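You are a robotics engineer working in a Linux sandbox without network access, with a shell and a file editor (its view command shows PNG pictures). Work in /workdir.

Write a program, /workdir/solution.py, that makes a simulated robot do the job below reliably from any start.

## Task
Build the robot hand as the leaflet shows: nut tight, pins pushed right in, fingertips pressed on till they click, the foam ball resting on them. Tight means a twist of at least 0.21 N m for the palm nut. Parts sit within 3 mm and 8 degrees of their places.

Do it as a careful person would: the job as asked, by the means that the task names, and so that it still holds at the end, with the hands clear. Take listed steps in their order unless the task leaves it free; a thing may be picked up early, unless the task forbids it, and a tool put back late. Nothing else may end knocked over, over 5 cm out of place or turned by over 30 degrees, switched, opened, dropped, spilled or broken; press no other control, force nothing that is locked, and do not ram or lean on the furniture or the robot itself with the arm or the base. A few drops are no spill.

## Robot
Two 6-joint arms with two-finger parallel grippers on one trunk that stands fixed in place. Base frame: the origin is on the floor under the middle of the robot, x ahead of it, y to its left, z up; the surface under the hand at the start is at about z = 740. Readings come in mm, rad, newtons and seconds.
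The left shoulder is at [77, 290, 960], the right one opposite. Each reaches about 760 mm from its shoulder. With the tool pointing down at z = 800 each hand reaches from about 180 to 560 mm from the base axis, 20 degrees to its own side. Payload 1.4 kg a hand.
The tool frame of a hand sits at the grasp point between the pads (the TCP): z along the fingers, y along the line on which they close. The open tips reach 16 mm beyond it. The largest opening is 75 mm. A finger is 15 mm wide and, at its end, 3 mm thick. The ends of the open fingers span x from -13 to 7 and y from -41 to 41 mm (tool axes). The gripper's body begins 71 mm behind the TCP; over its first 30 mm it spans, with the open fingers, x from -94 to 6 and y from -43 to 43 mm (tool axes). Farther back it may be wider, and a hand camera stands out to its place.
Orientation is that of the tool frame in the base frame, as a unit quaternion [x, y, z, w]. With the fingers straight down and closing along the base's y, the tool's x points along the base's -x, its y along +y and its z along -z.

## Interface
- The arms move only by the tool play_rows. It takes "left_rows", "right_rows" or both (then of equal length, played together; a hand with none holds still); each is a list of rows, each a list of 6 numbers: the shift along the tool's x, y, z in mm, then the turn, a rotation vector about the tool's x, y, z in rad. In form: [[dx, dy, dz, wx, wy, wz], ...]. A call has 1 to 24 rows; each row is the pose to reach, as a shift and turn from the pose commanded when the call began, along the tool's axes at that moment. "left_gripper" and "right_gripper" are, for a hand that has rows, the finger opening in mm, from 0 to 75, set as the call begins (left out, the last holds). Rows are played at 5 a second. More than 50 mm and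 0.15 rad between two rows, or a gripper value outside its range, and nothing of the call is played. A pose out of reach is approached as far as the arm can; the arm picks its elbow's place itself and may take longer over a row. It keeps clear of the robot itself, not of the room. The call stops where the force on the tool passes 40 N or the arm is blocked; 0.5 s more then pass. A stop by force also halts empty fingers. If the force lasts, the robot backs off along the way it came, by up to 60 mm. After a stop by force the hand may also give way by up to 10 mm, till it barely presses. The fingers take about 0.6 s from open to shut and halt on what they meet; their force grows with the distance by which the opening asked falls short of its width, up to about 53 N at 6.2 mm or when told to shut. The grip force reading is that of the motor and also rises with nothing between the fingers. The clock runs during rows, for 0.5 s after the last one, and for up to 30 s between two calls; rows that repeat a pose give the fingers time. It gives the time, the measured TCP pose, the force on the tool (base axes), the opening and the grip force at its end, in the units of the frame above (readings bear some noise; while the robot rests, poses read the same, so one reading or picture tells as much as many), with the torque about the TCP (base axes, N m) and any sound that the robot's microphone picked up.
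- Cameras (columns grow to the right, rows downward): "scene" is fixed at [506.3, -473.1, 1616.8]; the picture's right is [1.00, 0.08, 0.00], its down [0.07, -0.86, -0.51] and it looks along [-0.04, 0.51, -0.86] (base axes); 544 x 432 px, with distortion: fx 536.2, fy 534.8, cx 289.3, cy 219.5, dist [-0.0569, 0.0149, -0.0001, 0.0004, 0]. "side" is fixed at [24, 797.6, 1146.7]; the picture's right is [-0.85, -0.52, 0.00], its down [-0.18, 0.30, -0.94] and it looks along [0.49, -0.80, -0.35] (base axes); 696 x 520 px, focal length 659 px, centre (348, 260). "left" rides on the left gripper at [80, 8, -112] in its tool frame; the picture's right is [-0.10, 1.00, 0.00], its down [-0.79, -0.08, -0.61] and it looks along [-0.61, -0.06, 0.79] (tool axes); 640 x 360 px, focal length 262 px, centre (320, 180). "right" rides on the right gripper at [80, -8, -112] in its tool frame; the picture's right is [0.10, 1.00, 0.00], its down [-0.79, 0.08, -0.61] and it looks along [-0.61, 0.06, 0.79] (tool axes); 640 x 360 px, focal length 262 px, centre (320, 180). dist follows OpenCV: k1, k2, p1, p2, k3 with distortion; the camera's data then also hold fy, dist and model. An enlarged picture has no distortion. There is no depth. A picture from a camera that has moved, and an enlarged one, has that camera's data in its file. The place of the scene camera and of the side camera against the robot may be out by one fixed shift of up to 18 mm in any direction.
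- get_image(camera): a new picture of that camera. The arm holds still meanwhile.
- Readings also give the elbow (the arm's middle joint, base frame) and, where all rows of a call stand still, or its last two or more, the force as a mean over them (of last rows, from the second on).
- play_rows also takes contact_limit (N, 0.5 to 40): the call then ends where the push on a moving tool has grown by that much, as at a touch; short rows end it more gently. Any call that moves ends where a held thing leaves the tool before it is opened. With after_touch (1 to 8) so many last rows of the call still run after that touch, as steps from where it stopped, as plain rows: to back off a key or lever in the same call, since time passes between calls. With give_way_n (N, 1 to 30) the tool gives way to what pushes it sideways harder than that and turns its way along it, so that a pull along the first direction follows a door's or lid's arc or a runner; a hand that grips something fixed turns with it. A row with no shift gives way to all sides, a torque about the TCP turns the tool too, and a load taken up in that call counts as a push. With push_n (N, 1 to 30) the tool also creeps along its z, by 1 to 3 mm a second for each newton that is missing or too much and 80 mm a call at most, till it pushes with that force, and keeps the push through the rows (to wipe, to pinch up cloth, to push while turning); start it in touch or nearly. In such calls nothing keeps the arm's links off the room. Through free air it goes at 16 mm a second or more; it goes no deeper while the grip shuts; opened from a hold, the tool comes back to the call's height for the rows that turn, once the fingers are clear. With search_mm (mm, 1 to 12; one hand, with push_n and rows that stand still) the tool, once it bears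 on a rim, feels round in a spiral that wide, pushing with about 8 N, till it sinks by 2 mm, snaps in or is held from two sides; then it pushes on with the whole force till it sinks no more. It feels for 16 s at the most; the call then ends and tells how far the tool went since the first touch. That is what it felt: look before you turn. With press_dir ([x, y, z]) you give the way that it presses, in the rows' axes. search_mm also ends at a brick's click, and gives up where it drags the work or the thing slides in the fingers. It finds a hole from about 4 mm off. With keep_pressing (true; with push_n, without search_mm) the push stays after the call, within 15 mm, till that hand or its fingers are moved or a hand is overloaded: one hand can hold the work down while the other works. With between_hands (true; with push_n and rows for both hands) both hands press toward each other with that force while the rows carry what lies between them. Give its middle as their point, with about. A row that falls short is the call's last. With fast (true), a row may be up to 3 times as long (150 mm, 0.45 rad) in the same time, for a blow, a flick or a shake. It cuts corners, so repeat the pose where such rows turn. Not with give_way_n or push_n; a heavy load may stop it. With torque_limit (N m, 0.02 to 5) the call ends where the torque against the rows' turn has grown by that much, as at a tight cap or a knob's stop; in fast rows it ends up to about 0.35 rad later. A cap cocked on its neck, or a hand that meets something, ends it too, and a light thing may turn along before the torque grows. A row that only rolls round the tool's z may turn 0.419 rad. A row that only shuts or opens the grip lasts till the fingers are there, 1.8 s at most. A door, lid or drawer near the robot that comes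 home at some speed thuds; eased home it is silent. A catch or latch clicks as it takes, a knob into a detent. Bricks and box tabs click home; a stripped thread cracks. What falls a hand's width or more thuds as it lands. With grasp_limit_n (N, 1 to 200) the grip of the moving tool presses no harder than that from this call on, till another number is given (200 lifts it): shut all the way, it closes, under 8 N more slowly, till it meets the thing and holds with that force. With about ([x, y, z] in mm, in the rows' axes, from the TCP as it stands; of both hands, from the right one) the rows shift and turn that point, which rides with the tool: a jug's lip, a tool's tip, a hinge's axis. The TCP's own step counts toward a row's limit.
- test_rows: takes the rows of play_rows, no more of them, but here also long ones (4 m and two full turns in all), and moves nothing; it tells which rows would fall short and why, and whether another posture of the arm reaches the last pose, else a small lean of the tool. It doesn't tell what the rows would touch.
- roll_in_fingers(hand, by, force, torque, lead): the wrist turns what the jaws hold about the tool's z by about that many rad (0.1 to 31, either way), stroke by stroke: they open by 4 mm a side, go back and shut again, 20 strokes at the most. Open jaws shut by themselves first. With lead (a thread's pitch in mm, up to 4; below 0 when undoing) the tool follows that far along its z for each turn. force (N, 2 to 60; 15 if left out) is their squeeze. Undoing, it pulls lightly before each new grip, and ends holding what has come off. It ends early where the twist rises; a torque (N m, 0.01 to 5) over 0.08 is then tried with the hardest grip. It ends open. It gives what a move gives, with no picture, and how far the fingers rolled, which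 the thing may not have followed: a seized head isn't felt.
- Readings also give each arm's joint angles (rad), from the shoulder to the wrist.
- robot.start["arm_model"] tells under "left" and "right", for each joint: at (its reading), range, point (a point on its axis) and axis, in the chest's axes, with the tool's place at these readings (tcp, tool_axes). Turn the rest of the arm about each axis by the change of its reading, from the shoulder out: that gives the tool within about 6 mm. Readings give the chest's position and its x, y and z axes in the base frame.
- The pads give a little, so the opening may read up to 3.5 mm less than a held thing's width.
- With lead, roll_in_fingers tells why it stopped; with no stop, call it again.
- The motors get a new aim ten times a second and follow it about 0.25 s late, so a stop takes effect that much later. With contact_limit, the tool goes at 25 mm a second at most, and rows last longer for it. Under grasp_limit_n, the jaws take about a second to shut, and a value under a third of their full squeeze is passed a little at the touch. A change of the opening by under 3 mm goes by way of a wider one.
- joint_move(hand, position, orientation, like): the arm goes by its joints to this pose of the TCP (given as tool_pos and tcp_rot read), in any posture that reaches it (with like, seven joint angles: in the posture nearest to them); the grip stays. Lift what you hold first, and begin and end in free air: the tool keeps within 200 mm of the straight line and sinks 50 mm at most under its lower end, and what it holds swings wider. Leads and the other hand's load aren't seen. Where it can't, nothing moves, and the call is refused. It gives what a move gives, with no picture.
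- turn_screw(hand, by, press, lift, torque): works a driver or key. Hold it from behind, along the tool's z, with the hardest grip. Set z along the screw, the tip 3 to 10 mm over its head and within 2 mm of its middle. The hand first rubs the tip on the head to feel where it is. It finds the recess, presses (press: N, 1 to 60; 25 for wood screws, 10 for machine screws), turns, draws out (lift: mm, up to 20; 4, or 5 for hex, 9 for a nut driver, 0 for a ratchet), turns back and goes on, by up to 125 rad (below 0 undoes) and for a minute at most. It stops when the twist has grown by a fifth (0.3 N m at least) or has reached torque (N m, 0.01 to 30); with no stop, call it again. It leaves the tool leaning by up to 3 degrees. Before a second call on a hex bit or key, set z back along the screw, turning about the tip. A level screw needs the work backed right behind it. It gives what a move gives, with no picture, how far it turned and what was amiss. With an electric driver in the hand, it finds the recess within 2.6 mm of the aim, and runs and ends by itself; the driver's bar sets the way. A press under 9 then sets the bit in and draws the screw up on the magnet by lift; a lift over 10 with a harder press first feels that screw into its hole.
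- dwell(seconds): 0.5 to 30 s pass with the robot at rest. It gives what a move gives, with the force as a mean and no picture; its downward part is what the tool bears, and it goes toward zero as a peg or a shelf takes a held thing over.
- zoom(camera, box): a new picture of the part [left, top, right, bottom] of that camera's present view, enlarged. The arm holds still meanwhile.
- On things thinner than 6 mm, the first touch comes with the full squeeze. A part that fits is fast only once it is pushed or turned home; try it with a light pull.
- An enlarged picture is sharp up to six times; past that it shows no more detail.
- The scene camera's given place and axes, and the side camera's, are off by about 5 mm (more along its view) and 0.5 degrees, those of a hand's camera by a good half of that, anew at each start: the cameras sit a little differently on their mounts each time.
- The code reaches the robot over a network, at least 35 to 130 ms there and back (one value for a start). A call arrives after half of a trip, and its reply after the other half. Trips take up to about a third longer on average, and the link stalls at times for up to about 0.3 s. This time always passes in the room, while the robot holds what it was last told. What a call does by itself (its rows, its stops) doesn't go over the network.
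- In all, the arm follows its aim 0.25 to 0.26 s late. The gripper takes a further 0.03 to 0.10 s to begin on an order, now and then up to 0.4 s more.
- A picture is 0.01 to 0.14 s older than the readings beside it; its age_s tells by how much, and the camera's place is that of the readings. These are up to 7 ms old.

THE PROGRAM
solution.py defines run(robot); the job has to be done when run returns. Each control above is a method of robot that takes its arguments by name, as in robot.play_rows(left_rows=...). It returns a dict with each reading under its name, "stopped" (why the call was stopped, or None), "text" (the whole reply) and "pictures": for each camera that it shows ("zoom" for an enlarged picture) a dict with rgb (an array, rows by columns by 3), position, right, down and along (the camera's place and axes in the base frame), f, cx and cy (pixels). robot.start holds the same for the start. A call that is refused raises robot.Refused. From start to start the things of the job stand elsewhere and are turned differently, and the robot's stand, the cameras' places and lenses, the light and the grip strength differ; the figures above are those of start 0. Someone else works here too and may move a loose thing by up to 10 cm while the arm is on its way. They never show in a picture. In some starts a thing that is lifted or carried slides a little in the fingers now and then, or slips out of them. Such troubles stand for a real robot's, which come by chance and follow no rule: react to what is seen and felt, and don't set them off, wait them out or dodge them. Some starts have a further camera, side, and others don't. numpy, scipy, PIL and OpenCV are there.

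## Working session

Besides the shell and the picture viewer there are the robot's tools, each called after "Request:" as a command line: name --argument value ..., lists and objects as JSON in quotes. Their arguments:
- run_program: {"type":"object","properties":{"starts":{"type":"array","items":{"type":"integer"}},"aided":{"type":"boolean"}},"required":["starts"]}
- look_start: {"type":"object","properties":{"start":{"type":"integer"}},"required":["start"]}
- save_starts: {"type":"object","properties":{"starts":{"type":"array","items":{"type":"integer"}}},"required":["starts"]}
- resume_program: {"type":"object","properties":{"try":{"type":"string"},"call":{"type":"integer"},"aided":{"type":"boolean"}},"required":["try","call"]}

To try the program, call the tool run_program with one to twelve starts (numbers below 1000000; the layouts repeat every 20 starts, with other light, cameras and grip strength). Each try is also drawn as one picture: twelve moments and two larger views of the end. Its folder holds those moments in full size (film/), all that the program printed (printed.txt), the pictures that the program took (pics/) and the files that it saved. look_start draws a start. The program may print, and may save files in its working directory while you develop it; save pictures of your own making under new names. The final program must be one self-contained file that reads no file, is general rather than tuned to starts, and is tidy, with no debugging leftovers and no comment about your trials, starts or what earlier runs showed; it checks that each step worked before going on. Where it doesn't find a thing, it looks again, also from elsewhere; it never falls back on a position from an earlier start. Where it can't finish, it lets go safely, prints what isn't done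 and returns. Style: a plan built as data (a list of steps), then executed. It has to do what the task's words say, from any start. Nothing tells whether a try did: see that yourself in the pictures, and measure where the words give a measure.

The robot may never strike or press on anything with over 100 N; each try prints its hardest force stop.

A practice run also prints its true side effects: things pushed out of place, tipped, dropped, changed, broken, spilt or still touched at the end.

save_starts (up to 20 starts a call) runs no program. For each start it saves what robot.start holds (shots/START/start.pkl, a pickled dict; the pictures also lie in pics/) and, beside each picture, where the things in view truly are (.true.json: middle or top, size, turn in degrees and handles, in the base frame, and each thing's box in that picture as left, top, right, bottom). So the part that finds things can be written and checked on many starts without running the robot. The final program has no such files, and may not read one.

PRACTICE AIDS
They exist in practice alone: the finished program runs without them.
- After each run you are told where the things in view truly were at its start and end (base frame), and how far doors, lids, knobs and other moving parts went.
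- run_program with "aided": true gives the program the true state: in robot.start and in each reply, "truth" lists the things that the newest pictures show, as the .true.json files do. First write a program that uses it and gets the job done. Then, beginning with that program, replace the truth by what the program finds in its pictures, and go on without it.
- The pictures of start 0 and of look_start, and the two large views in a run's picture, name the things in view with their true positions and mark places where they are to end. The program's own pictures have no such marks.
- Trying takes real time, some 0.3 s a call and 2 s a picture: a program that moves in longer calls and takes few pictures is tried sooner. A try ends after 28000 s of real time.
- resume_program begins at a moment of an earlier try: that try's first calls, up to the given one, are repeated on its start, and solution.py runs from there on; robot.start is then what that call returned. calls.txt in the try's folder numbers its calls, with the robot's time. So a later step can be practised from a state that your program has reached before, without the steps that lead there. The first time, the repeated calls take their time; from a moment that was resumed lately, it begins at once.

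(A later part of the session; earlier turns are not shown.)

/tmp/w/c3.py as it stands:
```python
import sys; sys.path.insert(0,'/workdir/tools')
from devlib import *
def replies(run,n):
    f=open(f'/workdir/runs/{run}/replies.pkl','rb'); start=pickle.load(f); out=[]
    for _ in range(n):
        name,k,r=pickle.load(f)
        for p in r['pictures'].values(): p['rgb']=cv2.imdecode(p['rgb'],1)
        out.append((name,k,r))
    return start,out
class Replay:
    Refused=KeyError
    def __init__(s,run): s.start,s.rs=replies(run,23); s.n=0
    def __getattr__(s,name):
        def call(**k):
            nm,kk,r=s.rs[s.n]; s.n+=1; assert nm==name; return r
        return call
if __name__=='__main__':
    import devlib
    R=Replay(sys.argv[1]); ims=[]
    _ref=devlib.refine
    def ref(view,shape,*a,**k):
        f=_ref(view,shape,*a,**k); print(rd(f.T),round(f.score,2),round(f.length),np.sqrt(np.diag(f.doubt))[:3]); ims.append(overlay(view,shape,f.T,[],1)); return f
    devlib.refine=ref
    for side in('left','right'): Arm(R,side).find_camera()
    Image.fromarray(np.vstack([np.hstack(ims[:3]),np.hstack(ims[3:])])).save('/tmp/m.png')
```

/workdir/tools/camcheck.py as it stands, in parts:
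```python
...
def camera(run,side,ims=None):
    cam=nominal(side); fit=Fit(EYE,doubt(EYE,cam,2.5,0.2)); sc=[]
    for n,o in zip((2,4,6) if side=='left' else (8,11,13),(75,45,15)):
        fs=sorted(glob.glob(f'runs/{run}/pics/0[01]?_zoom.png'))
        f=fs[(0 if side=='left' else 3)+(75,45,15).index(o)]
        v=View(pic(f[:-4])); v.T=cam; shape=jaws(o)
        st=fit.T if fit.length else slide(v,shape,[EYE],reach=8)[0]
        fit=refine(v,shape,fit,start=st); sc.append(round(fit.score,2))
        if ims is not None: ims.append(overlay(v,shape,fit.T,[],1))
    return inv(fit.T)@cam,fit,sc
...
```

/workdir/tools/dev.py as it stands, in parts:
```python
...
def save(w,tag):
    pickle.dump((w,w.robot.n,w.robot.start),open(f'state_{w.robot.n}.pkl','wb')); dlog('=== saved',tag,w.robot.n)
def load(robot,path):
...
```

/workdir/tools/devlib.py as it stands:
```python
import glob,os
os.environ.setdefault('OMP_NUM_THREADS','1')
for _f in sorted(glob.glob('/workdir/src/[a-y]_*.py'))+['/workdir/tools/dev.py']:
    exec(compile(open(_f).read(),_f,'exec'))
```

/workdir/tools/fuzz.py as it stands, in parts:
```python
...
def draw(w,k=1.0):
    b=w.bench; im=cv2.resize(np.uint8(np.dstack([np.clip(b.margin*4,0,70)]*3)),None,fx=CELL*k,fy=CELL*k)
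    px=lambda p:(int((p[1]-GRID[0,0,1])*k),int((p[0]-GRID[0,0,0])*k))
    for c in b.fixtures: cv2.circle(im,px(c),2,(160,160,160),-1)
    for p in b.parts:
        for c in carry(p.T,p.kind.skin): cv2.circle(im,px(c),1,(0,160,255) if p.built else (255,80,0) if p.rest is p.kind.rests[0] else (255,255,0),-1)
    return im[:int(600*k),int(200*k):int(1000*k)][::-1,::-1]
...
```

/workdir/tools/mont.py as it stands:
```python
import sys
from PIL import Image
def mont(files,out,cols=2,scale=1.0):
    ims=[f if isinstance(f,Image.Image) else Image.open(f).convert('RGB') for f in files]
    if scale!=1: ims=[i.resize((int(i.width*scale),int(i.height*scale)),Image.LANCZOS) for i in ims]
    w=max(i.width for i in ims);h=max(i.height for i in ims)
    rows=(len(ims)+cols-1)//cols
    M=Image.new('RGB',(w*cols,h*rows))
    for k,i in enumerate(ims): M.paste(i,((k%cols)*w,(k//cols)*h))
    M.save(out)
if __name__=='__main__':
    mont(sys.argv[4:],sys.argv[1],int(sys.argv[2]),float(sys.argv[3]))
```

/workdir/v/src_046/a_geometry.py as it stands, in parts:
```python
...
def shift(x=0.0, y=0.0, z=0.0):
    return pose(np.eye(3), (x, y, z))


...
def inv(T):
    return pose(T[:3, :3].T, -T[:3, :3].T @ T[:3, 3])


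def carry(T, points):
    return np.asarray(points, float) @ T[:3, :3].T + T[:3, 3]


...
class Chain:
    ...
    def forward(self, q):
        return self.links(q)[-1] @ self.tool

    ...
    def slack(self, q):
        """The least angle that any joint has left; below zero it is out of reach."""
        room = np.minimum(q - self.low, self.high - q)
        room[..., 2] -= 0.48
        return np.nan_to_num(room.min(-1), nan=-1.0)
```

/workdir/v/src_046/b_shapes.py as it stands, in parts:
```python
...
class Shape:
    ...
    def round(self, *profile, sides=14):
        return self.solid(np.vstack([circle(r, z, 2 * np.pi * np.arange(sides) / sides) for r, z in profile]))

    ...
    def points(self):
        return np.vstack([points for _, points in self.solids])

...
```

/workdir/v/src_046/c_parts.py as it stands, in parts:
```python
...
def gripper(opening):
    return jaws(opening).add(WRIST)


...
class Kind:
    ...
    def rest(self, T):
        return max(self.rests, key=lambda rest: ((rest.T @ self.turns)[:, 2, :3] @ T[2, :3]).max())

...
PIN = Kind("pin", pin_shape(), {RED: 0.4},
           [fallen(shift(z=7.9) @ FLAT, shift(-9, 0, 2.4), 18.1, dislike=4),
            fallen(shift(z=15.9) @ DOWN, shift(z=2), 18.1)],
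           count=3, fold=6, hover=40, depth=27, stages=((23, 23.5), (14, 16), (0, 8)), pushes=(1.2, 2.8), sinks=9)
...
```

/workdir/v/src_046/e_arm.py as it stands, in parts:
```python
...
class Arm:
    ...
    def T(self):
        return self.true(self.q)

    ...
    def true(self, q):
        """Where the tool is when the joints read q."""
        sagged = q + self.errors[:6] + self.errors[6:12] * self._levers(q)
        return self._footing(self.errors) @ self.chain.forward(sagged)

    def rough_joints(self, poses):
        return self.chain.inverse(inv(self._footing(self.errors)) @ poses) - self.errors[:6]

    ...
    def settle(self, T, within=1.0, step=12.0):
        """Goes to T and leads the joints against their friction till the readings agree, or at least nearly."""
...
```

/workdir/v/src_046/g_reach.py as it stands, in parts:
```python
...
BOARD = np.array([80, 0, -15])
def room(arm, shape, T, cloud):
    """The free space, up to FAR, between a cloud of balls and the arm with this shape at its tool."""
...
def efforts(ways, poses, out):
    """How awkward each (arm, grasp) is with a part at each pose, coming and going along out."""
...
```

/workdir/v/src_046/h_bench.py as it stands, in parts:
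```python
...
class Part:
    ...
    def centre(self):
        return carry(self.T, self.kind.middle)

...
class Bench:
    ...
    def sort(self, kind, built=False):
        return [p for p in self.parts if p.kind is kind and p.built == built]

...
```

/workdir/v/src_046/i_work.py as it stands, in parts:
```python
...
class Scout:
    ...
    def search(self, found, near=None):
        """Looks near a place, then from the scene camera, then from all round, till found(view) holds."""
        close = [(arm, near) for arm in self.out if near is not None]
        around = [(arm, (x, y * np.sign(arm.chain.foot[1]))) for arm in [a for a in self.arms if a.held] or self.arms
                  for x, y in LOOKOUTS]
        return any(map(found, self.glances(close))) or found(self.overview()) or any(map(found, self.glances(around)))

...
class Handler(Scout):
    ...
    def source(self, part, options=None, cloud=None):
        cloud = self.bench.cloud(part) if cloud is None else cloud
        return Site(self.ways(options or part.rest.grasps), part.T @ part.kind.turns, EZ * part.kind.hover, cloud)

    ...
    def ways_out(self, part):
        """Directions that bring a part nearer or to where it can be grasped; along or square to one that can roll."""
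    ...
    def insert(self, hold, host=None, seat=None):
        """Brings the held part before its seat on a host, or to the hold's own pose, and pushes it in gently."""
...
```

```bash
cd /tmp/w; cat > d1.py <<'E'
import sys; sys.path.insert(0,'/workdir/tools')
from fuzz import *
class R: start=None; Refused=Exception
w=load(R,'047_start228/state_69.pkl'); b=w.bench
print('board',b.board,[a.chain.points[0] for a in w.arms])
pin=min(b.sort(PIN),key=lambda p:p.centre[0]); print(pin.centre,pin.T[:3,2])
s=w.source(pin)
for way,(arm,g) in enumerate(s.ways):
    k=np.argmax(s.poses[:,2,:3]@pin.rest.T[2,:3]); T=s.poses[k]@g.tool
    if arm.slack(T)>-0.1:
        sh=gripper(27)
        def bef(T):
            read=arm.chain.forward(arm.rough_joints(T)); return (carry(read,sh.points())-arm.chain.points[0]-BOARD)[:,::2].max(1).min()-20
        print(arm.side[0],'z',np.round(T[:3,2],2)*10,'x',np.round(T[:3,0],2)*10,'eff %.2f'%s.efforts[way,k],'slack %.2f %.2f'%(arm.slack(T),arm.slack(shift(z=40)@T)),'room',np.array([room(arm,sh,shift(z=h)@T,s.cloud) for h in (0,40,75,120)]),'bef',np.array([bef(shift(z=h)@T) for h in (0,40,75,120)]))
Image.fromarray(draw(w)).save('/tmp/m.png')
print(list(w.ways_out(pin)))
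E
python d1.py; cat /workdir/src/a_geometry.py | sed -n 95,165p
```

```text
board [140.    0.  904.2] [array([ 60. , 300. , 919.2]), array([  60. , -300. ,  919.2])]
[212.6 119.2 745.6] [-0.9  0.5 -0. ]
l z [  0.1  -0.  -10. ] x [-8.5  5.3 -0.1] eff 0.00 slack 0.28 0.31 room [-37.5 -20.5  14.2  25.6] bef [-37.5 -20.5  14.4  25.6]
l z [ 1.8 -1.  -9.8] x [-8.3  5.2 -2. ] eff 0.32 slack 0.08 0.12 room [-60.8 -40.5  -5.5   0.2] bef [-60.8 -40.5  -5.5  18.3]
l z [-1.5  1.  -9.8] x [-8.4  5.2  1.8] eff 0.04 slack 0.48 0.51 room [-20.1  -3.7  24.   26.4] bef [-17.3  -3.   31.9  36. ]
l z [-3.1  1.9 -9.3] x [-7.9  4.9  3.6] eff 0.15 slack 0.62 0.49 room [-3.1  9.2 26.3 25.6] bef [ 1.8  9.2 35.4 36.2]
l z [-4.5  2.8 -8.5] x [-7.2  4.4  5.3] eff 0.34 slack 0.38 0.28 room [-4.2 22.4 25.1 26.7] bef [30.8 32.4 36.2 36.9]
l z [-5.8  3.6 -7.3] x [-6.2  3.8  6.8] eff 0.85 slack 0.15 0.07 room [-17.6  13.8  16.6  22.8] bef [36.3 36.9 37.5 38.2]
r z [  0.1  -0.  -10. ] x [-8.5  5.3 -0.1] eff 0.10 slack 0.25 0.25 room [-51.9 -23.7   5.7  12.6] bef [-51.9 -23.7   5.7  12.6]
r z [ 1.8 -1.  -9.8] x [-8.3  5.2 -2. ] eff 0.24 slack 0.17 0.17 room [-68.6 -41.9  -7.6   0.2] bef [-68.6 -41.9  -7.6   3.3]
r z [ 3.3 -2.  -9.2] x [-7.8  4.9 -3.9] eff 0.70 slack 0.07 0.07 room [-90.  -64.1 -29.1  -8.4] bef [-90.  -64.1 -29.1  -5.7]
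r z [ 4.7 -2.9 -8.3] x [-7.1  4.4 -5.6] eff inf slack -0.04 -0.04 room [-113.7  -89.5  -54.5  -13.6] bef [-113.7  -89.5  -54.5  -13.6]
r z [-1.5  1.  -9.8] x [-8.4  5.2  1.8] eff 0.13 slack 0.33 0.33 room [-32.7  -7.7  19.   22. ] bef [-32.7  -7.7  19.   22. ]
r z [-3.1  1.9 -9.3] x [-7.9  4.9  3.6] eff 0.26 slack 0.40 0.40 room [-11.6   3.2  24.3  25.2] bef [-11.6   3.2  24.3  25.2]
r z [-4.5  2.8 -8.5] x [-7.2  4.4  5.3] eff 0.47 slack 0.47 0.47 room [-4.2 11.4 23.2 24.1] bef [ 8.2 11.4 23.2 24.1]
r z [-5.8  3.6 -7.3] x [-6.2  3.8  6.8] eff 0.77 slack 0.56 0.56 room [-17.6  13.8  16.6  22.8] bef [20.3 21.1 21.9 22.8]
r z [  0.1  -0.  -10. ] x [ 8.5 -5.3  0.1] eff 0.04 slack 0.78 0.67 room [-72.8 -64.9 -29.9 -17.3] bef [-72.8 -64.9 -29.9 -17.3]
r z [-1.5  1.  -9.8] x [ 8.4 -5.2 -1.8] eff 0.12 slack 0.86 0.74 room [-57.9 -46.6 -15.6  -7.6] bef [-57.9 -46.6 -15.6  -7.6]
r z [-3.1  1.9 -9.3] x [ 7.9 -4.9 -3.6] eff 0.37 slack 0.79 0.78 room [-40.6 -32.2  -5.1  -0.2] bef [-40.6 -32.2  -5.1  -0.2]
r z [-4.5  2.8 -8.5] x [ 7.2 -4.4 -5.3] eff 0.78 slack 0.71 0.71 room [-21.6 -19.6   4.4   5.3] bef [-21.6 -19.6   4.4   5.3]
r z [-5.8  3.6 -7.3] x [ 6.2 -3.8 -6.8] eff 1.35 slack 0.63 0.63 room [-1.7 -1.  14.2 15.1] bef [-1.7 -1.  14.2 15.1]
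r z [-6.8  4.2 -6. ] x [ 5.1 -3.1 -8. ] eff inf slack 0.54 0.53 room [-17.5  16.3  18.6  19.5] bef [15.5 16.3 18.6 19.5]
r z [ 1.8 -1.  -9.8] x [ 8.3 -5.2  2. ] eff 0.08 slack 0.67 0.57 room [-86.5 -77.1 -49.  -26.7] bef [-86.5 -77.1 -49.  -26.7]
r z [ 3.3 -2.  -9.2] x [ 7.8 -4.9  3.9] eff 0.20 slack 0.53 0.43 room [-103.4  -92.5  -70.6  -33.5] bef [-103.4  -92.5  -70.6  -31.9]
r z [ 4.7 -2.9 -8.3] x [ 7.1 -4.4  5.6] eff 0.41 slack 0.35 0.26 room [-112.2  -97.1  -87.2  -57.4] bef [-112.2  -97.1  -87.2  -48.8]
r z [ 6.  -3.7 -7.1] x [ 6.  -3.8  7. ] eff inf slack 0.08 0.03 room [-116.5 -116.   -97.2  -72.7] bef [-116.5 -116.   -97.2  -72.7]
[array([-0.5, -0.9,  0. ]), array([ 0.9, -0.5,  0. ])]
    return shift(x, y, z) @ turn(EZ * yaw)


# ---------------------------------------------------------------- arm kinematics

class Chain:
    """The six joints of an arm: a turret, three pitch joints, a side swing and a roll."""
    USED = [0, 1, 3, 4, 5, 6]

    def __init__(self, model, chest):
        self.rest = np.array(model["at"])[self.USED]
        self.low, self.high = np.array(model["range"])[self.USED].T
        self.points = np.array(model["point"])[self.USED] + chest
        self.axes = unit(np.array(model["axis"])[self.USED])
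        axes = Rotation.from_matrix(np.array(model["tool_axes"]).T).as_matrix()
        self.tool = pose(axes, np.array(model["tcp"]) + chest)
        wrist = self.points[5] + self.axes[5] * ((self.points[4] - self.points[5]) @ self.axes[5])
        self.wrist = carry(inv(self.tool), wrist)
        self.foot = self.points[0, :2]
        self.offset = np.linalg.norm(self.points[1, :2] - self.foot)
        self.upper, self.fore, self.drop = np.linalg.norm(np.diff([*self.points[1:4], wrist], axis=0), axis=1)
        self.zero = self._angles(self.tool[None])[0]
        nudged = np.array([self.forward(self.rest + 0.01 * e) for e in np.eye(6)])
        self.sign = np.sign(np.diag(self._angles(nudged) - self.zero))

    def links(self, q):
        """How far each link has moved from its rest pose."""
        T, moved = np.eye(4), []
        for point, axis, angle in zip(self.points, self.axes, q - self.rest):
            R = cv2.Rodrigues(axis * angle)[0]
            T = T @ pose(R, point - R @ point)
            moved.append(T)
        return moved

    def forward(self, q):
        return self.links(q)[-1] @ self.tool

    def jacobian(self, q, point=(0, 0, 0)):
        """The shift (m) and turn of a point of the tool for a turn of each joint, in the base's axes."""
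        links = np.array(self.links(q))
        axes = np.einsum("jab,jb->ja", links[:, :3, :3], self.axes)
        points = np.einsum("jab,jb->ja", links[:, :3, :3], self.points) + links[:, :3, 3]
        return np.c_[np.cross(axes, carry(links[-1] @ self.tool, point) - points) / 1000, axes].T

    def _angles(self, T):
        x, z = T[:, :3, 0], T[:, :3, 2]
        wrist = T[:, :3, :3] @ self.wrist + T[:, :3, 3]
        flat = wrist[:, :2] - self.foot
        out = np.c_[unit(flat), np.zeros(len(T))]
        side = np.cross(EZ, out)
        pitch = np.arctan2((z * out).sum(1), -z[:, 2])
        lean = np.arcsin(np.clip((z * side).sum(1), -1, 1))
        inward = -(out * np.cos(pitch)[:, None] + EZ * np.sin(pitch)[:, None])
        roll = np.arctan2((np.cross(inward, x) * z).sum(1), (inward * x).sum(1))
        r = np.linalg.norm(flat, axis=1) - self.offset - self.drop * np.sin(pitch)
        h = wrist[:, 2] - self.points[1, 2] + self.drop * np.cos(pitch)
        cosine = (r * r + h * h - self.upper ** 2 - self.fore ** 2) / (2 * self.upper * self.fore)
        elbow = np.where(np.abs(cosine) < 1.04, np.arccos(np.clip(cosine, -1, 0.997)), np.nan)
        shoulder = np.arctan2(r, h) - np.arctan2(self.fore * np.sin(elbow), self.upper + self.fore * np.cos(elbow))
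        return np.c_[np.arctan2(flat[:, 1], flat[:, 0]), shoulder, elbow, -pitch - shoulder - elbow, lean, roll]

    def inverse(self, T):
        """Joint angles for one pose or many; NaN where the arm is too short."""
        q = self.rest + self.sign * (self._angles(np.reshape(T, (-1, 4, 4))) - self.zero)
        return q.reshape(np.shape(T)[:-2] + (6,))

    def slack(self, q):
        """The least angle that any joint has left; below zero it is out of reach."""
        room = np.minimum(q - self.low, self.high - q)
        room[..., 2] -= 0.48
        return np.nan_to_num(room.min(-1), nan=-1.0)
```

View /workdir/runs/047_start228/film.png

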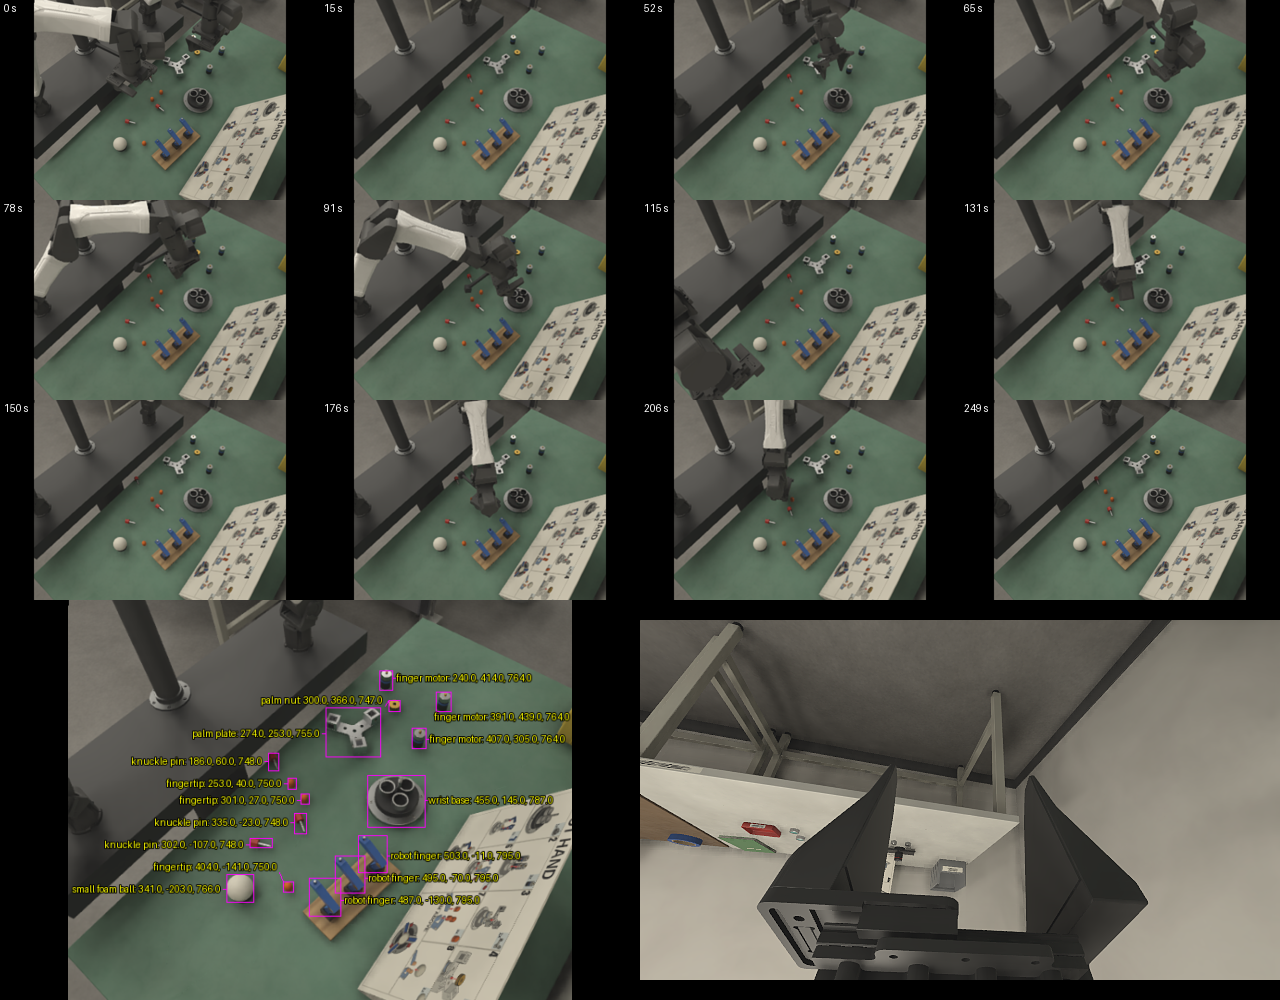

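```bash
cd /workdir; for k in 233 225; do echo $k; ls runs/046_start$k/pics | grep png | sort -n | tail -56 | sed 's/_zoom.png//' | tr '\n' ' '; done; echo; ls runs/046_start221/pics | grep png | sort -n | sed -n 28,110p | sed 's/_zoom.png//' | tr '\n' ' '; python tools/mont.py /tmp/m.png 6 0.5 $(ls runs/046_start233/pics | grep png | sort -n | tail -54 | head -42 | sed 's#^#runs/046_start233/pics/#')
```

```text
233
873 879 881 895 897 906 907 910 911 924 926 938 939 941 942 952 953 956 957 975 977 987 988 993 994 1003 1004 1007 1008 1019 1020 1023 1024 1035 1036 1040 1041 1054 1055 1058 1059 1073 1084 1086 1094 1095 1100 1101 1120 1122 1133 1134 1138 1139 1145 1152 225
974 980 983 995 997 1005 1006 1011 1012 1023 1024 1027 1028 1043 1045 1053 1054 1059 1060 1075 1077 1088 1089 1092 1093 1104 1105 1109 1110 1121 1122 1126 1127 1139 1140 1143 1144 1155 1156 1158 1159 1173 1186 1188 1196 1197 1199 1200 1223 1225 1235 1236 1238 1239 1246 1254 
065 068 072 076 079 083 092 096 114 116 117 118 127 129 141 157 161 173 185 188 197 211 214 227 228 229 230 235 238 247 258 262 272 284 286 300 301 302 303 310 317 318 319 320 324 326 338 339 340 341 345 354 372 380 397 400 408 418 421 424 427 430 434 441 444 447 450 454 457 464 466 476 477 482 483 493 500 508 510 520 532 534 542 
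```

View /tmp/m.png

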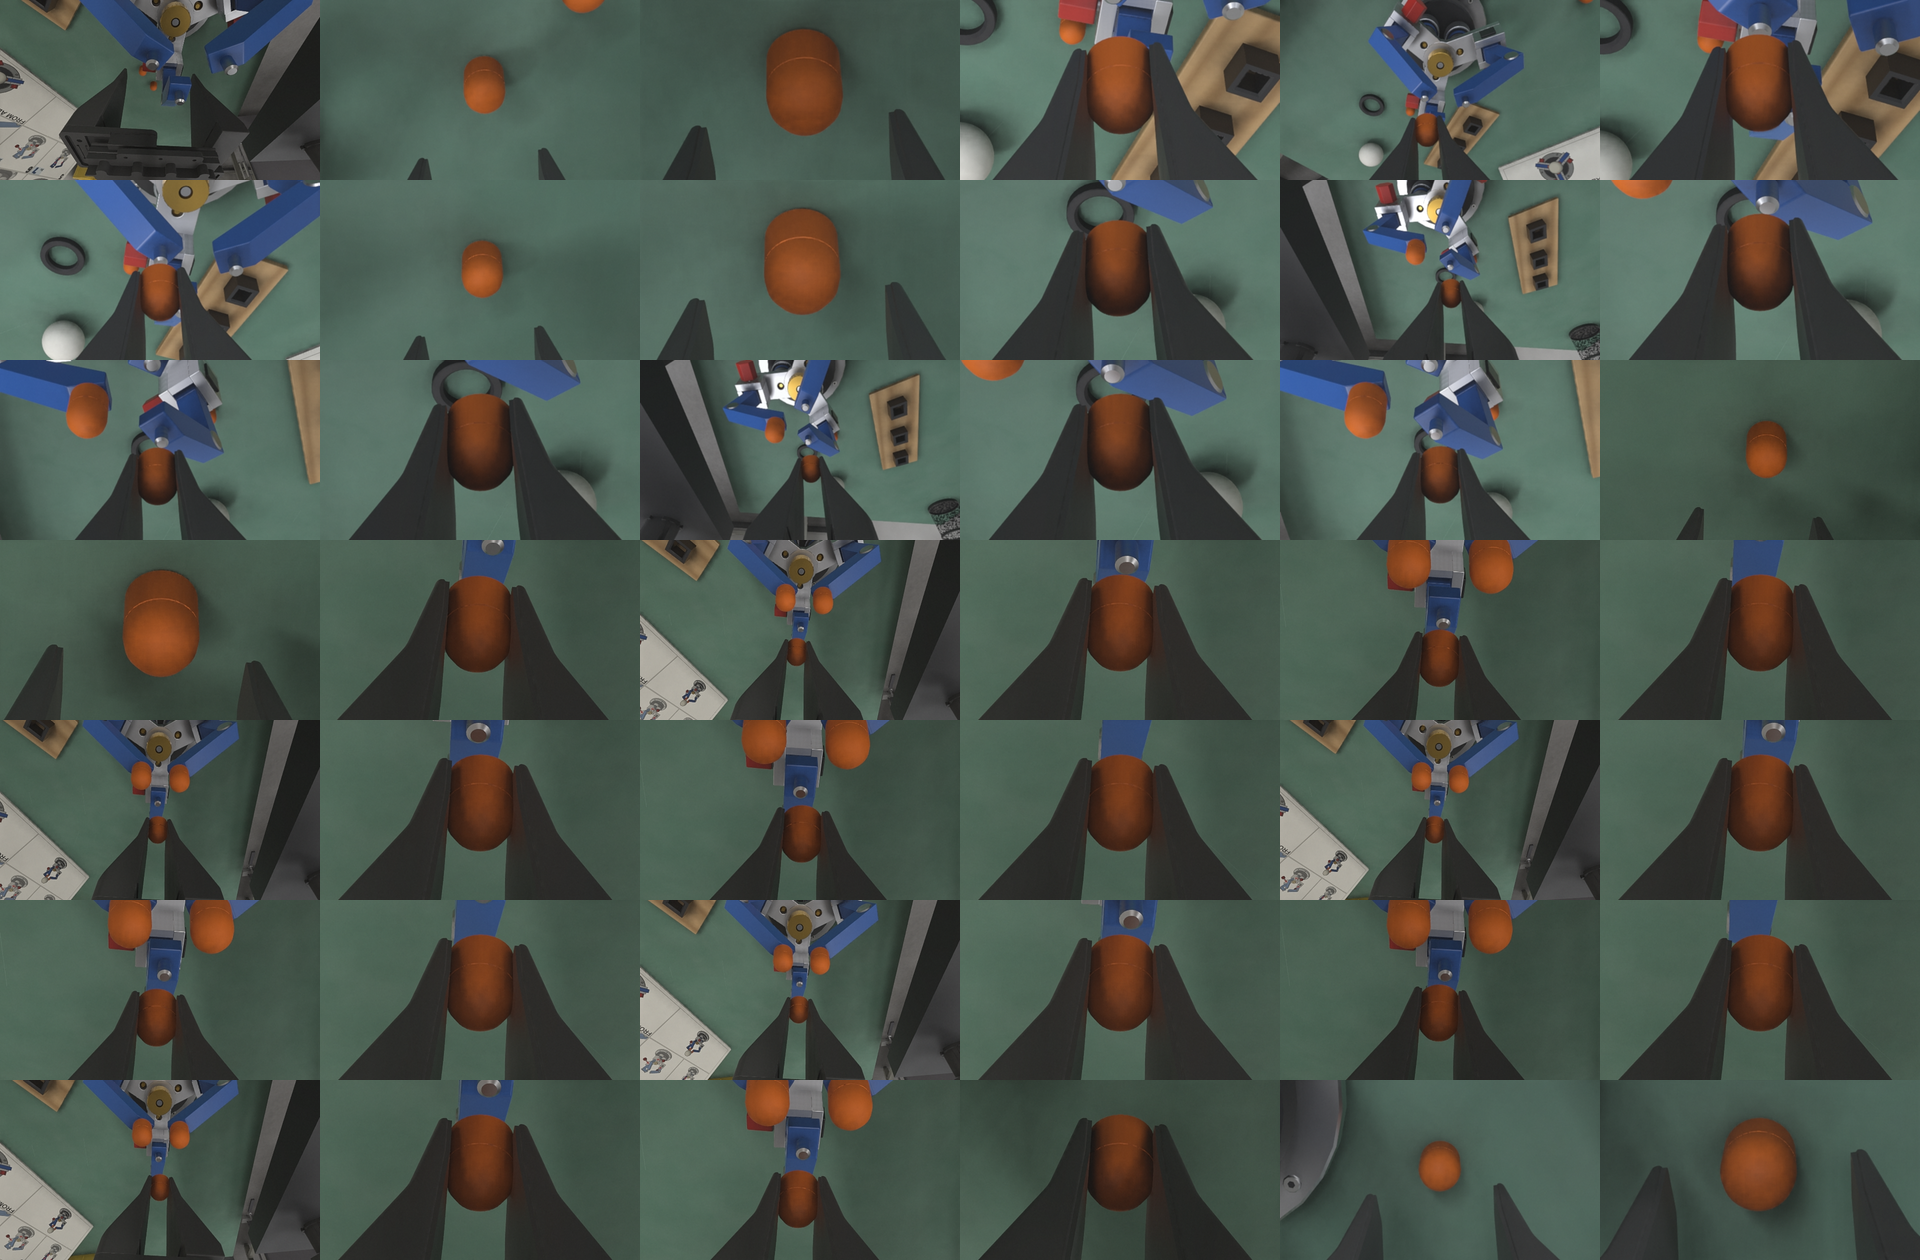

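```bash
cd /workdir; python - <<'E'
import glob,re
n=0;bad=[]
for f in sorted(glob.glob('runs/0[34][0345]_*/dev.txt')):
    blocks=re.split(r'=== saved after ',open(f).read())
    for b,nx in zip(blocks,blocks[1:]):
        if 'fingertip on' in nx[:60]:
            n+=1; pr=[l.strip() for l in b.split('\n') if l.strip().startswith('press')]
            if len(pr)>1: print(f[5:18],nx[8:14]); [print('    ',p) for p in pr]
print(n)
import numpy as np
A=[]
for f in sorted(glob.glob('runs/0[34][0345]_*/dev.txt')):
    A+=[float(x) for x in re.findall(r'finger s=.*\n(?:.*settle.*\n)?  press c\d+ aim 4 True at (\S+)',open(f).read())]
print(np.percentile(A,[0,10,50,90,100]))
E
sed -n 925,1012p runs/046_start233/calls.txt | awk '{printf "%s:%s:%s ", $1,$2,substr($4,1,1)}'
```

```text
030_start60/d first 
     press c804 aim 4 False at 9.5 side=[ 1.   1.9 -0.1] push 4.0 F=[0.1, -1.5, 6.2]
     press c819 aim 4 True at 5.2 side=[-0.5 -1.1  0.1] push 2.0 F=[-0.1, -0.7, -0.1]
030_start68/d third 
     press c862 aim 4 False at 7.9 side=[ 1.6 -0.2  0. ] push 4.0 F=[-0.8, 0.5, 4.5]
     press c878 aim 4 True at 5.7 side=[ 2.1 -0.4 -0. ] push 4.0 F=[-0.1, 0.1, 4.9]
034_start121/ second
     press c1011 aim 4 False at 8.7 side=[ 2.4  1.3 -0. ] push 4.0 F=[-0.6, 1.3, 4.0]
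     press c1025 aim 4 True at 5.1 side=[-1.1 -0.2  0.1] push 2.0 F=[-2.0, -0.4, 0.5]
034_start60/d first 
     press c842 aim 4 False at 8.4 side=[ 3.4  3.9 -0. ] push 4.0 F=[-1.5, -1.4, 4.9]
     press c859 aim 4 False at 7.9 side=[ 3.6  3.4 -0. ] push 4.0 F=[0.1, -1.2, 5.7]
     press c874 aim 4 True at 5.4 side=[ 0.6  0.5 -0. ] push 4.0 F=[1.5, 0.8, 5.0]
034_start77/d first 
     press c820 aim 4 False at 8.3 side=[-2.2 -2.  -0. ] push 4.0 F=[-0.2, -0.3, 6.1]
     press c836 aim 4 False at 9.4 side=[-0.7 -0.5 -0. ] push 4.0 F=[-1.1, -0.7, 5.2]
     press c850 aim 4 True at 5.6 side=[-0.9 -0.9 -0.1] push 4.0 F=[-0.8, -0.4, 3.9]
034_start82/d first 
     press c886 aim 4 False at 9.7 side=[ 0.6  1.3 -0.1] push 4.0 F=[0.3, 0.2, 7.0]
     press c902 aim 4 False at 8.4 side=[ 3.1  1.2 -0. ] push 4.0 F=[-0.8, 1.0, 4.8]
     press c917 aim 4 True at 5.6 side=[ 0.4  0.7 -0. ] push 2.0 F=[-0.1, -0.9, 2.7]
034_start83/d third 
     press c1016 aim 4 False at 5.9 side=[-2.7 -4.6 -0. ] push 2.0 F=[-2.1, -2.7, 2.0]
     press c1031 aim 4 False at 8.2 side=[-1.9 -2.6 -0. ] push 4.0 F=[-0.2, -0.7, 4.6]
     press c1048 aim 4 True at 5.8 side=[-0.9 -0.8 -0. ] push 4.0 F=[-0.7, -0.9, 3.0]
034_start85/d second
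     press c892 aim 4 False at 8.7 side=[-0.3  1.5 -0. ] push 4.0 F=[-0.7, 0.2, 4.0]
     press c908 aim 4 False at 9.9 side=[ 1.1  1.3 -0. ] push 4.0 F=[-1.0, -0.2, 6.9]
     press c925 aim 4 True at 5.2 side=[-0.1  1.5 -0. ] push 4.0 F=[-0.2, 0.5, 5.1]
034_start86/d first 
     press c853 aim 4 False at 10.0 side=[ 2.2 -1.9 -0.2] push 4.0 F=[0.0, -0.2, 6.9]
     press c869 aim 4 False at 10.1 side=[ 1.7 -0.9 -0.1] push 4.0 F=[0.5, 0.5, 7.5]
     press c882 aim 4 True at 5.9 side=[ 0.2 -0.4 -0. ] push 4.0 F=[-1.9, 0.8, 3.4]
034_start87/d third 
     press c954 aim 4 False at 8.8 side=[-0.6 -1.2 -0. ] push 4.0 F=[0.0, 0.3, 6.3]
     press c966 aim 4 True at 5.4 side=[-1.1 -0.4 -0. ] push 4.0 F=[-0.5, 0.1, 5.3]
043_start143/ first 
     press c940 aim 4 False at 9.4 side=[ 0.1  1.3 -0. ] push 4.0 F=[-0.5, -0.3, 4.9]
     press c954 aim 4 False at 9.9 side=[-0.   0.8 -0. ] push 4.0 F=[1.7, 0.3, 5.4]
     press c967 aim 4 True at 5.7 side=[ 0.4  0.4 -0. ] push 2.0 F=[0.0, -0.9, 1.9]
043_start145/ second
     press c937 aim 4 False at 9.3 side=[ 0.3 -0.6  0. ] push 4.0 F=[-0.4, 0.4, 3.8]
     press c954 aim 4 False at 9.1 side=[-0.2  0.2 -0. ] push 4.0 F=[-0.2, -0.4, 4.5]
     press c972 aim 4 True at 5.8 side=[-0.7 -0.2 -0. ] push 4.0 F=[-0.8, 0.3, 4.4]
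043_start147/ second
     press c913 aim 4 False at 7.6 side=[ 0.   1.5 -0. ] push 4.0 F=[0.2, 0.6, 6.4]
     press c931 aim 4 False at 8.3 side=[1.9 0.1 0. ] push 4.0 F=[-0.3, -0.3, 4.8]
     press c945 aim 4 True at 6.0 side=[-0.5  0.6 -0. ] push 4.0 F=[0.6, 0.5, 3.1]
043_start148/ third 
     press c946 aim 4 False at 9.1 side=[ 1.4  2.1 -0.2] push 4.0 F=[-0.8, -0.5, 6.1]
     press c964 aim 4 False at 7.2 side=[ 2.8  3.5 -0.1] push 4.0 F=[-0.4, 0.2, 5.1]
     press c976 aim 4 True at 5.7 side=[-0.2 -0.3  0. ] push 2.0 F=[0.3, 0.0, 3.5]
043_start210/ second
     press c917 aim 4 False at 9.3 side=[-1.1 -1.  -0. ] push 4.0 F=[0.6, -0.2, 5.8]
     press c935 aim 4 False at 9.6 side=[-0.4  0.4 -0. ] push 4.0 F=[-0.9, 1.2, 5.3]
     press c951 aim 4 True at 5.6 side=[-0.3  0.8 -0. ] push 4.0 F=[0.2, -0.2, 3.3]
043_start210/ third 
     press c986 aim 4 False at 6.1 side=[ 0.9  0.  -0. ] push 4.0 F=[0.2, -0.7, 4.1]
     press c1001 aim 4 True at 5.7 side=[ 1.3 -1.7 -0.1] push 4.0 F=[-0.3, -0.3, 3.6]
045_start154/ third 
     press c844 aim 4 False at 6.1 side=[-0.5 -1.7 -0.1] push 4.0 F=[0.0, -0.7, 4.7]
     press c858 aim 4 True at 5.6 side=[-2.9 -2.9  0. ] push 2.0 F=[-0.9, -1.1, 2.3]
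045_start158/ first 
     press c885 aim 4 False at 9.6 side=[ 2.3  1.9 -0.2] push 4.0 F=[-0.6, 0.0, 6.2]
     press c899 aim 4 False at 9.2 side=[ 1.6  1.  -0.1] push 4.0 F=[-0.6, 0.0, 7.3]
     press c914 aim 4 True at 5.6 side=[ 1.2  1.1 -0.1] push 2.0 F=[-0.3, -0.4, 3.7]
045_start161/ first 
     press c931 aim 4 False at 9.0 side=[1.7 0.8 0.1] push 4.0 F=[-2.2, -0.3, 5.4]
     press c945 aim 4 True at 5.3 side=[-2.3 -2.1 -0.2] push 4.0 F=[-0.7, -0.8, 4.5]
045_start161/ second
     press c978 aim 4 False at 10.0 side=[ 1.7  0.8 -0.1] push 4.0 F=[0.0, -1.0, 8.1]
     press c993 aim 4 False at 10.0 side=[ 2.6  1.4 -0.1] push 4.0 F=[0.7, -1.0, 7.4]
     press c1005 aim 4 True at 5.6 side=[ 0.2  0.2 -0. ] push 2.0 F=[1.3, -0.8, 3.3]
102
[3.8 5.  5.6 5.9 6. ]
925:1451.5:p 926:1452.2:p 927:1452.3:z 928:1452.4:z 929:1453.7:p 930:1454.5:p 931:1455.3:p 932:1456.0:p 933:1456.1:z 934:1456.2:z 935:1457.5:p 936:1458.3:p 937:1459.8:p 938:1460.8:p 939:1465.4:p 940:1466.4:p 941:1471.0:p 942:1473.1:p 943:1473.2:z 944:1473.3:z 945:1474.4:p 946:1475.2:p 947:1475.2:z 948:1475.4:z 949:1476.7:p 950:1477.4:p 951:1478.2:p 952:1479.0:p 953:1480.5:p 954:1481.5:p 955:1486.1:p 956:1487.1:p 957:1491.7:p 958:1493.8:p 959:1493.9:z 960:1494.0:z 961:1495.1:p 962:1495.9:p 963:1495.9:z 964:1496.1:z 965:1497.4:p 966:1498.1:p 967:1498.9:p 968:1499.7:p 969:1501.3:p 970:1502.2:p 971:1506.8:p 972:1507.8:p 973:1512.4:p 974:1514.6:p 975:1514.6:z 976:1514.8:z 977:1515.9:p 978:1516.6:p 979:1517.4:p 980:1517.5:z 981:1517.6:z 982:1518.9:p 983:1519.7:p 984:1520.4:p 985:1521.2:p 986:1522.0:p 987:1523.6:p 988:1524.5:p 989:1529.1:p 990:1530.1:p 991:1534.7:p 992:1536.8:p 993:1536.9:z 994:1537.1:z 995:1538.2:p 996:1539.0:p 997:1539.0:z 998:1539.2:z 999:1540.7:p 1000:1541.4:p 1001:1542.2:p 1002:1543.0:p 1003:1544.6:p 1004:1545.5:p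 1005:1550.1:p 1006:1551.1:p 1007:1555.7:p 1008:1557.8:p 1009:1558.6:p 1010:1562.0:p 1011:1562.8:p 1012:1562.8:z 
```

```bash
cd /workdir; cat > tools/tipbias.py <<'E'
import glob,re,sys,numpy as np
from scipy.spatial.transform import Rotation
np.set_printoptions(suppress=True,precision=1,linewidth=200)
rows=[]
for f in sorted(glob.glob(f'runs/{sys.argv[1]}_*/dev.txt')):
    rep={int(x.split()[0]):x for x in ('\n'+open(f.replace('dev.txt','replies.txt')).read()).split('\n#')[1:]}
    blocks=re.split(r'=== saved after ',open(f).read())
    for b,nx in zip(blocks,blocks[1:]):
        if 'fingertip on' in nx[:60]:
            pr=re.findall(r'press c(\d+) aim 4 (\w+) at (\S+) side=\[(.*?)\] push (\S+)',b); ins=re.findall(r'insert (\w) lean (\S+)',b)[-1]
            side={'l':'left','r':'right'}[ins[0]]; c=int(pr[-1][0])
            Rm=Rotation.from_quat(eval(re.findall(side+'_tcp_rot: (.*)',rep[c])[0])).as_matrix()
            y=Rm[:,1]; x=np.cross(y,[0,0,1]); s=np.array(pr[-1][3].split(),float)
            c0=int(re.findall(r'fit \d+ c(\d+) .* finger s',b)[-1]); st=int(re.findall(r'within 0.8 calls (\d+)',b)[-1]) if 'within 0.8' in b else 2
            nud=1.2*[0,1,-1,2,-2][(len(pr)-1)%5]
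            rows.append((ins[0]=='l',float(ins[1]),len(pr),c-c0-st-1,s@x+nud,s@y,float(pr[-1][2])))
r=np.array(rows)
for name,m in [('all',r[:,2]>0),('first',r[:,2]==1),('retry',r[:,2]>1),('left',r[:,0]==1),('right',r[:,0]==0),('direct',(r[:,2]==1)&(r[:,3]<=1)),('felt',(r[:,2]==1)&(r[:,3]>1))]+[(f'lean{a}',abs(r[:,1]-a)<5.5) for a in(-11,0,11,22,33,44)]:
    if m.any(): print(name,m.sum(),'retry %.2f'%np.mean(r[m,2]>1),'mean',r[m,4:].mean(0),'sd',r[m,4:].std(0))
print(r[r[:,2]>1])
E
python tools/tipbias.py '0[34][0345]'; grep -h -E "fingertip\*" runs/04[35]*/dev.txt | awk 'NR%4==1' | cut -c1-130 | head -24
```

```text
all 102 retry 0.20 mean [-0.7  0.2  5.5] sd [1.4 1.  0.4]
first 82 retry 0.00 mean [-0.6  0.2  5.5] sd [1.5 1.1 0.4]
retry 20 retry 1.00 mean [-1.   0.   5.6] sd [0.9 0.7 0.2]
left 59 retry 0.14 mean [-0.6  0.   5.6] sd [1.4 0.9 0.3]
right 43 retry 0.28 mean [-0.8  0.3  5.4] sd [1.5 1.2 0.5]
direct 11 retry 0.00 mean [-0.1  0.4  5.4] sd [1.4 1.4 0.5]
felt 71 retry 0.00 mean [-0.7  0.1  5.5] sd [1.5 1.  0.4]
lean-11 3 retry 0.33 mean [-0.7 -0.4  5.5] sd [0.6 1.1 0.3]
lean0 18 retry 0.17 mean [-0.1  0.6  5.5] sd [1.1 1.4 0.4]
lean11 44 retry 0.25 mean [-0.3  0.1  5.5] sd [1.3 1.  0.3]
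lean22 30 retry 0.10 mean [-1.4  0.1  5.4] sd [1.5 0.7 0.5]
lean33 4 retry 0.25 mean [-1.8 -0.3  5.4] sd [0.8 0.6 0.3]
lean44 3 retry 0.33 mean [-1.  -0.3  5.2] sd [1.2 0.7 0.2]
[[ 0.  10.   2.   4.   0.   0.2  5.2]
 [ 1.   1.   2.   6.  -0.1  1.7  5.7]
 [ 0.  11.   2.   4.   0.2  0.4  5.1]
 [ 0.  10.   3.   5.  -0.6 -0.5  5.4]
 [ 0.  12.   3.   4.  -2.3 -0.6  5.6]
 [ 0.   9.   3.   4.  -0.4 -0.   5.6]
 [ 0.  12.   3.   6.  -2.3 -0.4  5.8]
 [ 0.  11.   3.   5.  -0.9  1.5  5.2]
 [ 1.  10.   3.   3.  -0.8 -0.2  5.9]
 [ 1.   2.   2.   3.   0.1  0.5  5.4]
 [ 0.   9.   3.   2.  -0.7 -0.2  5.7]
 [ 1.  23.   3.   3.  -1.7 -0.5  5.8]
 [ 1.  22.   3.   3.  -2.   0.1  6. ]
 [ 0.  31.   3.   2.  -1.5 -0.1  5.7]
 [ 1.  23.   3.   4.  -1.8  0.6  5.6]
 [ 1.  -9.   2.   3.  -0.2 -1.6  5.7]
 [ 1.   2.   2.   2.  -2.9  0.4  5.6]
 [ 0.   9.   3.   2.   0.3 -0.6  5.6]
 [ 0.  45.   2.   3.  -1.9  0.3  5.3]
 [ 0.   9.   3.   2.  -0.9  0.1  5.6]]
  fit 413 c942 t=1495 r fingertip* s=0.93 n=38 d=[ 0.1 -0.   0.1] r=[-0.3 -0.   0. ] z=203.7 tilt=[2.8 1.7]
  fit 421 c978 t=1549 r fingertip* s=0.91 n=40 d=[ 0.3 -0.   0.5] r=[-0.2  0.5 -0. ] z=200.8 tilt=[0.3 0.8]
  fit 429 c1011 t=1593 r fingertip* s=0.94 n=37 d=[0.4 1.1 2.2] r=[ 0.4 -0.   0. ] z=202.5 tilt=[ 0.3 -2.5]
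  fit 45 c87 t=131 r fingertip* s=0.90 n=38 d=[-0.3 -0.2  0. ] r=[-0.6  0.2 -0. ] z=47.5 tilt=[0.1 0.5]
  fit 411 c926 t=1414 r fingertip* s=0.89 n=39 d=[0.1 0.2 0.2] r=[-0.1 -0.5  0. ] z=200.4 tilt=[1.9 1. ]
  fit 417 c942 t=1434 r fingertip* s=0.89 n=39 d=[ 0.   0.1 -0.1] r=[-0.  0.  0.] z=198.0 tilt=[3.1 1.4]
  fit 423 c956 t=1454 r fingertip* s=0.89 n=39 d=[ 0. -0. -0.] r=[ 0.2 -0.1 -0. ] z=200.8 tilt=[2.7 0.8]
  fit 431 c992 t=1513 l fingertip* s=0.90 n=37 d=[-0.3  0.3 -0.3] r=[-0.6 -0.5  0. ] z=201.7 tilt=[-0.   0.1]
  fit 439 c1028 t=1571 r fingertip* s=0.94 n=39 d=[0.  0.2 0.2] r=[ 0.7 -0.1 -0. ] z=198.3 tilt=[ 0.7 -2.1]
  fit 391 c857 t=1299 r fingertip* s=0.91 n=39 d=[0.2 0.4 0.4] r=[ 0.   0.2 -0. ] z=201.0 tilt=[2.9 2. ]
  fit 399 c894 t=1355 r fingertip* s=0.93 n=42 d=[-0.1  0.1 -0. ] r=[ 0.1 -0.2  0. ] z=199.8 tilt=[-0.9  0.8]
  fit 407 c928 t=1406 l fingertip* s=0.87 n=42 d=[0.  0.1 0.3] r=[-0.8  0.1  0. ] z=203.0 tilt=[ 0.6 -1.2]
  fit 408 c886 t=1351 r fingertip* s=0.95 n=40 d=[-0.   0.3 -0. ] r=[ 0.3 -0.2 -0. ] z=204.1 tilt=[1.5 0.8]
  fit 416 c924 t=1416 l fingertip* s=0.93 n=39 d=[ 0.4 -0.1  0.2] r=[-1.  -0.7 -0. ] z=200.4 tilt=[-1.1  1. ]
  fit 422 c939 t=1437 l fingertip* s=0.94 n=38 d=[ 0. -0.  0.] r=[-0.  -0.1 -0. ] z=195.5 tilt=[-2.6  0.8]
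  fit 428 c956 t=1459 l fingertip* s=0.94 n=38 d=[ 0. -0.  0.] r=[0.1 0.1 0. ] z=198.2 tilt=[-2.3  0.8]
  fit 436 c998 t=1519 r fingertip* s=0.88 n=41 d=[-0.3 -1.1 -0.2] r=[ 2.6 -0.2 -0.1] z=198.8 tilt=[ 0.1 -3.6]
  fit 395 c803 t=1224 l fingertip* s=0.93 n=37 d=[ 0.5 -0.5  1.2] r=[0.3 0.  0. ] z=203.7 tilt=[ 1.  -0.2]
  fit 403 c837 t=1270 l fingertip* s=0.94 n=37 d=[ 0.1 -0.3  1.9] r=[-0.2 -0.8  0.1] z=202.4 tilt=[-2.   2.8]
  fit 411 c871 t=1315 l fingertip* s=0.94 n=37 d=[0.4 0.2 0.8] r=[ 0.1 -0.1 -0. ] z=200.7 tilt=[ 0.2 -0.4]
  fit 404 c869 t=1317 l fingertip* s=0.92 n=39 d=[-1.2  0.4 -0.5] r=[-0.1  0.1  0. ] z=198.8 tilt=[2.1 0.4]
  fit 412 c899 t=1362 l fingertip* s=0.94 n=37 d=[ 0.4 -0.3 -0.2] r=[-0.9 -0.4  0. ] z=200.7 tilt=[1.  1.1]
  fit 418 c915 t=1384 l fingertip* s=0.96 n=37 d=[ 0. -0. -0.] r=[-0.3 -0.2 -0. ] z=198.3 tilt=[-0.2  0.2]
  fit 424 c933 t=1407 l fingertip* s=0.96 n=37 d=[-0.  0.  0.] r=[-0.1 -0.1  0. ] z=196.5 tilt=[-1.5  1.8]
```

```bash
cd /workdir; python - <<'E'
import glob,re,numpy as np
from collections import defaultdict,Counter
D=defaultdict(list); L=Counter()
for f in sorted(glob.glob('runs/04[35]_*/dev.txt')+glob.glob('runs/034_*/dev.txt')):
    if '153' in f: continue
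    ls=[l for l in open(f) if 'settle' not in l]
    for a,b in zip(ls,ls[1:]):
        m=re.match(r'  pick (.*) [lr] lean',b); z=re.search(r' z=(\S+)',a)
        if m and z: D[m[1]].append(float(z[1]))
        if 'snap' in a and 'insert' in b: L[round(float(re.findall(r'load=\[.* *(-\S+) *\] F',b)[0]))]+=1
for k,v in D.items(): print(k,len(v),np.percentile(v,[25,50,75]))
print(L)
E
cd /tmp/w; cat > t1.py <<'E'
from c3 import *
import re
devlib=sys.modules['devlib']; KEEP[0]=False
res=[]
for run in ['045_start149','045_start151','045_start152','045_start154','045_start156','045_start158','045_start161','043_start143','043_start145','043_start147']:
    txt=open(f'/workdir/runs/{run}/dev.txt').read()
    want={int(c):int(n) for n,c in re.findall(r'fit (\d+) c(\d+) t=\d+ \w fingertip\*',txt)}
    f=open(f'/workdir/runs/{run}/replies.pkl','rb'); pickle.load(f)
    for c in range(1,max(want)+1):
        name,k,r=pickle.load(f)
        if c in want:
            d=pickle.load(open(f'/workdir/runs/{run}/fit/{want[c]:03d}.pkl','rb')); g=inv(d['tool'])@d['fit'].T
            res.append(np.r_[carry(g,(0,0,8))[1],d['width']])
print(np.mean(res,0),np.std(res,0))
E
python t1.py; grep -o '"name": "fingertip"[^}]*' /workdir/shots/0/pics/*scene*.true.json | head -1; python - <<'E'
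import json,glob
d=json.load(open(glob.glob('/workdir/shots/0/pics/*scene*.true.json')[0]))
print([t for t in (d if isinstance(d,list) else d.get('things',d.values())) if 'tip' in str(t)][:1])
E
```

```text
pin 179 [6.2 6.5 7. ]
palm plate 33 [-0.9 -0.1  0.2]
wrist base 30 [-0.3 -0.1  0.1]
motor 102 [-1.175 -0.75  -0.225]
palm nut 31 [-0.8  0.   0.5]
finger 109 [7.1 7.8 8.7]
fingertip 102 [0.5   0.9   1.275]
foam ball 27 [-0.15  0.2   1.15]
Counter({-12: 43, -9: 36, -15: 1})
[ 0.  14.7] [0.1 0.1]
"name": "fingertip", "centre": [536.0, -41.0, 750.0], "size": [16.0, 16.0, 21.0], "yaw": 130.0, "tilt": 0, "foot_top_z": [740.0, 761.0], "box": [317, 249, 327, 261]
[{'name': 'fingertip', 'centre': [536.0, -41.0, 750.0], 'size': [16.0, 16.0, 21.0], 'yaw': 130.0, 'tilt': 0, 'foot_top_z': [740.0, 761.0], 'box': [317, 249, 327, 261]}]
```

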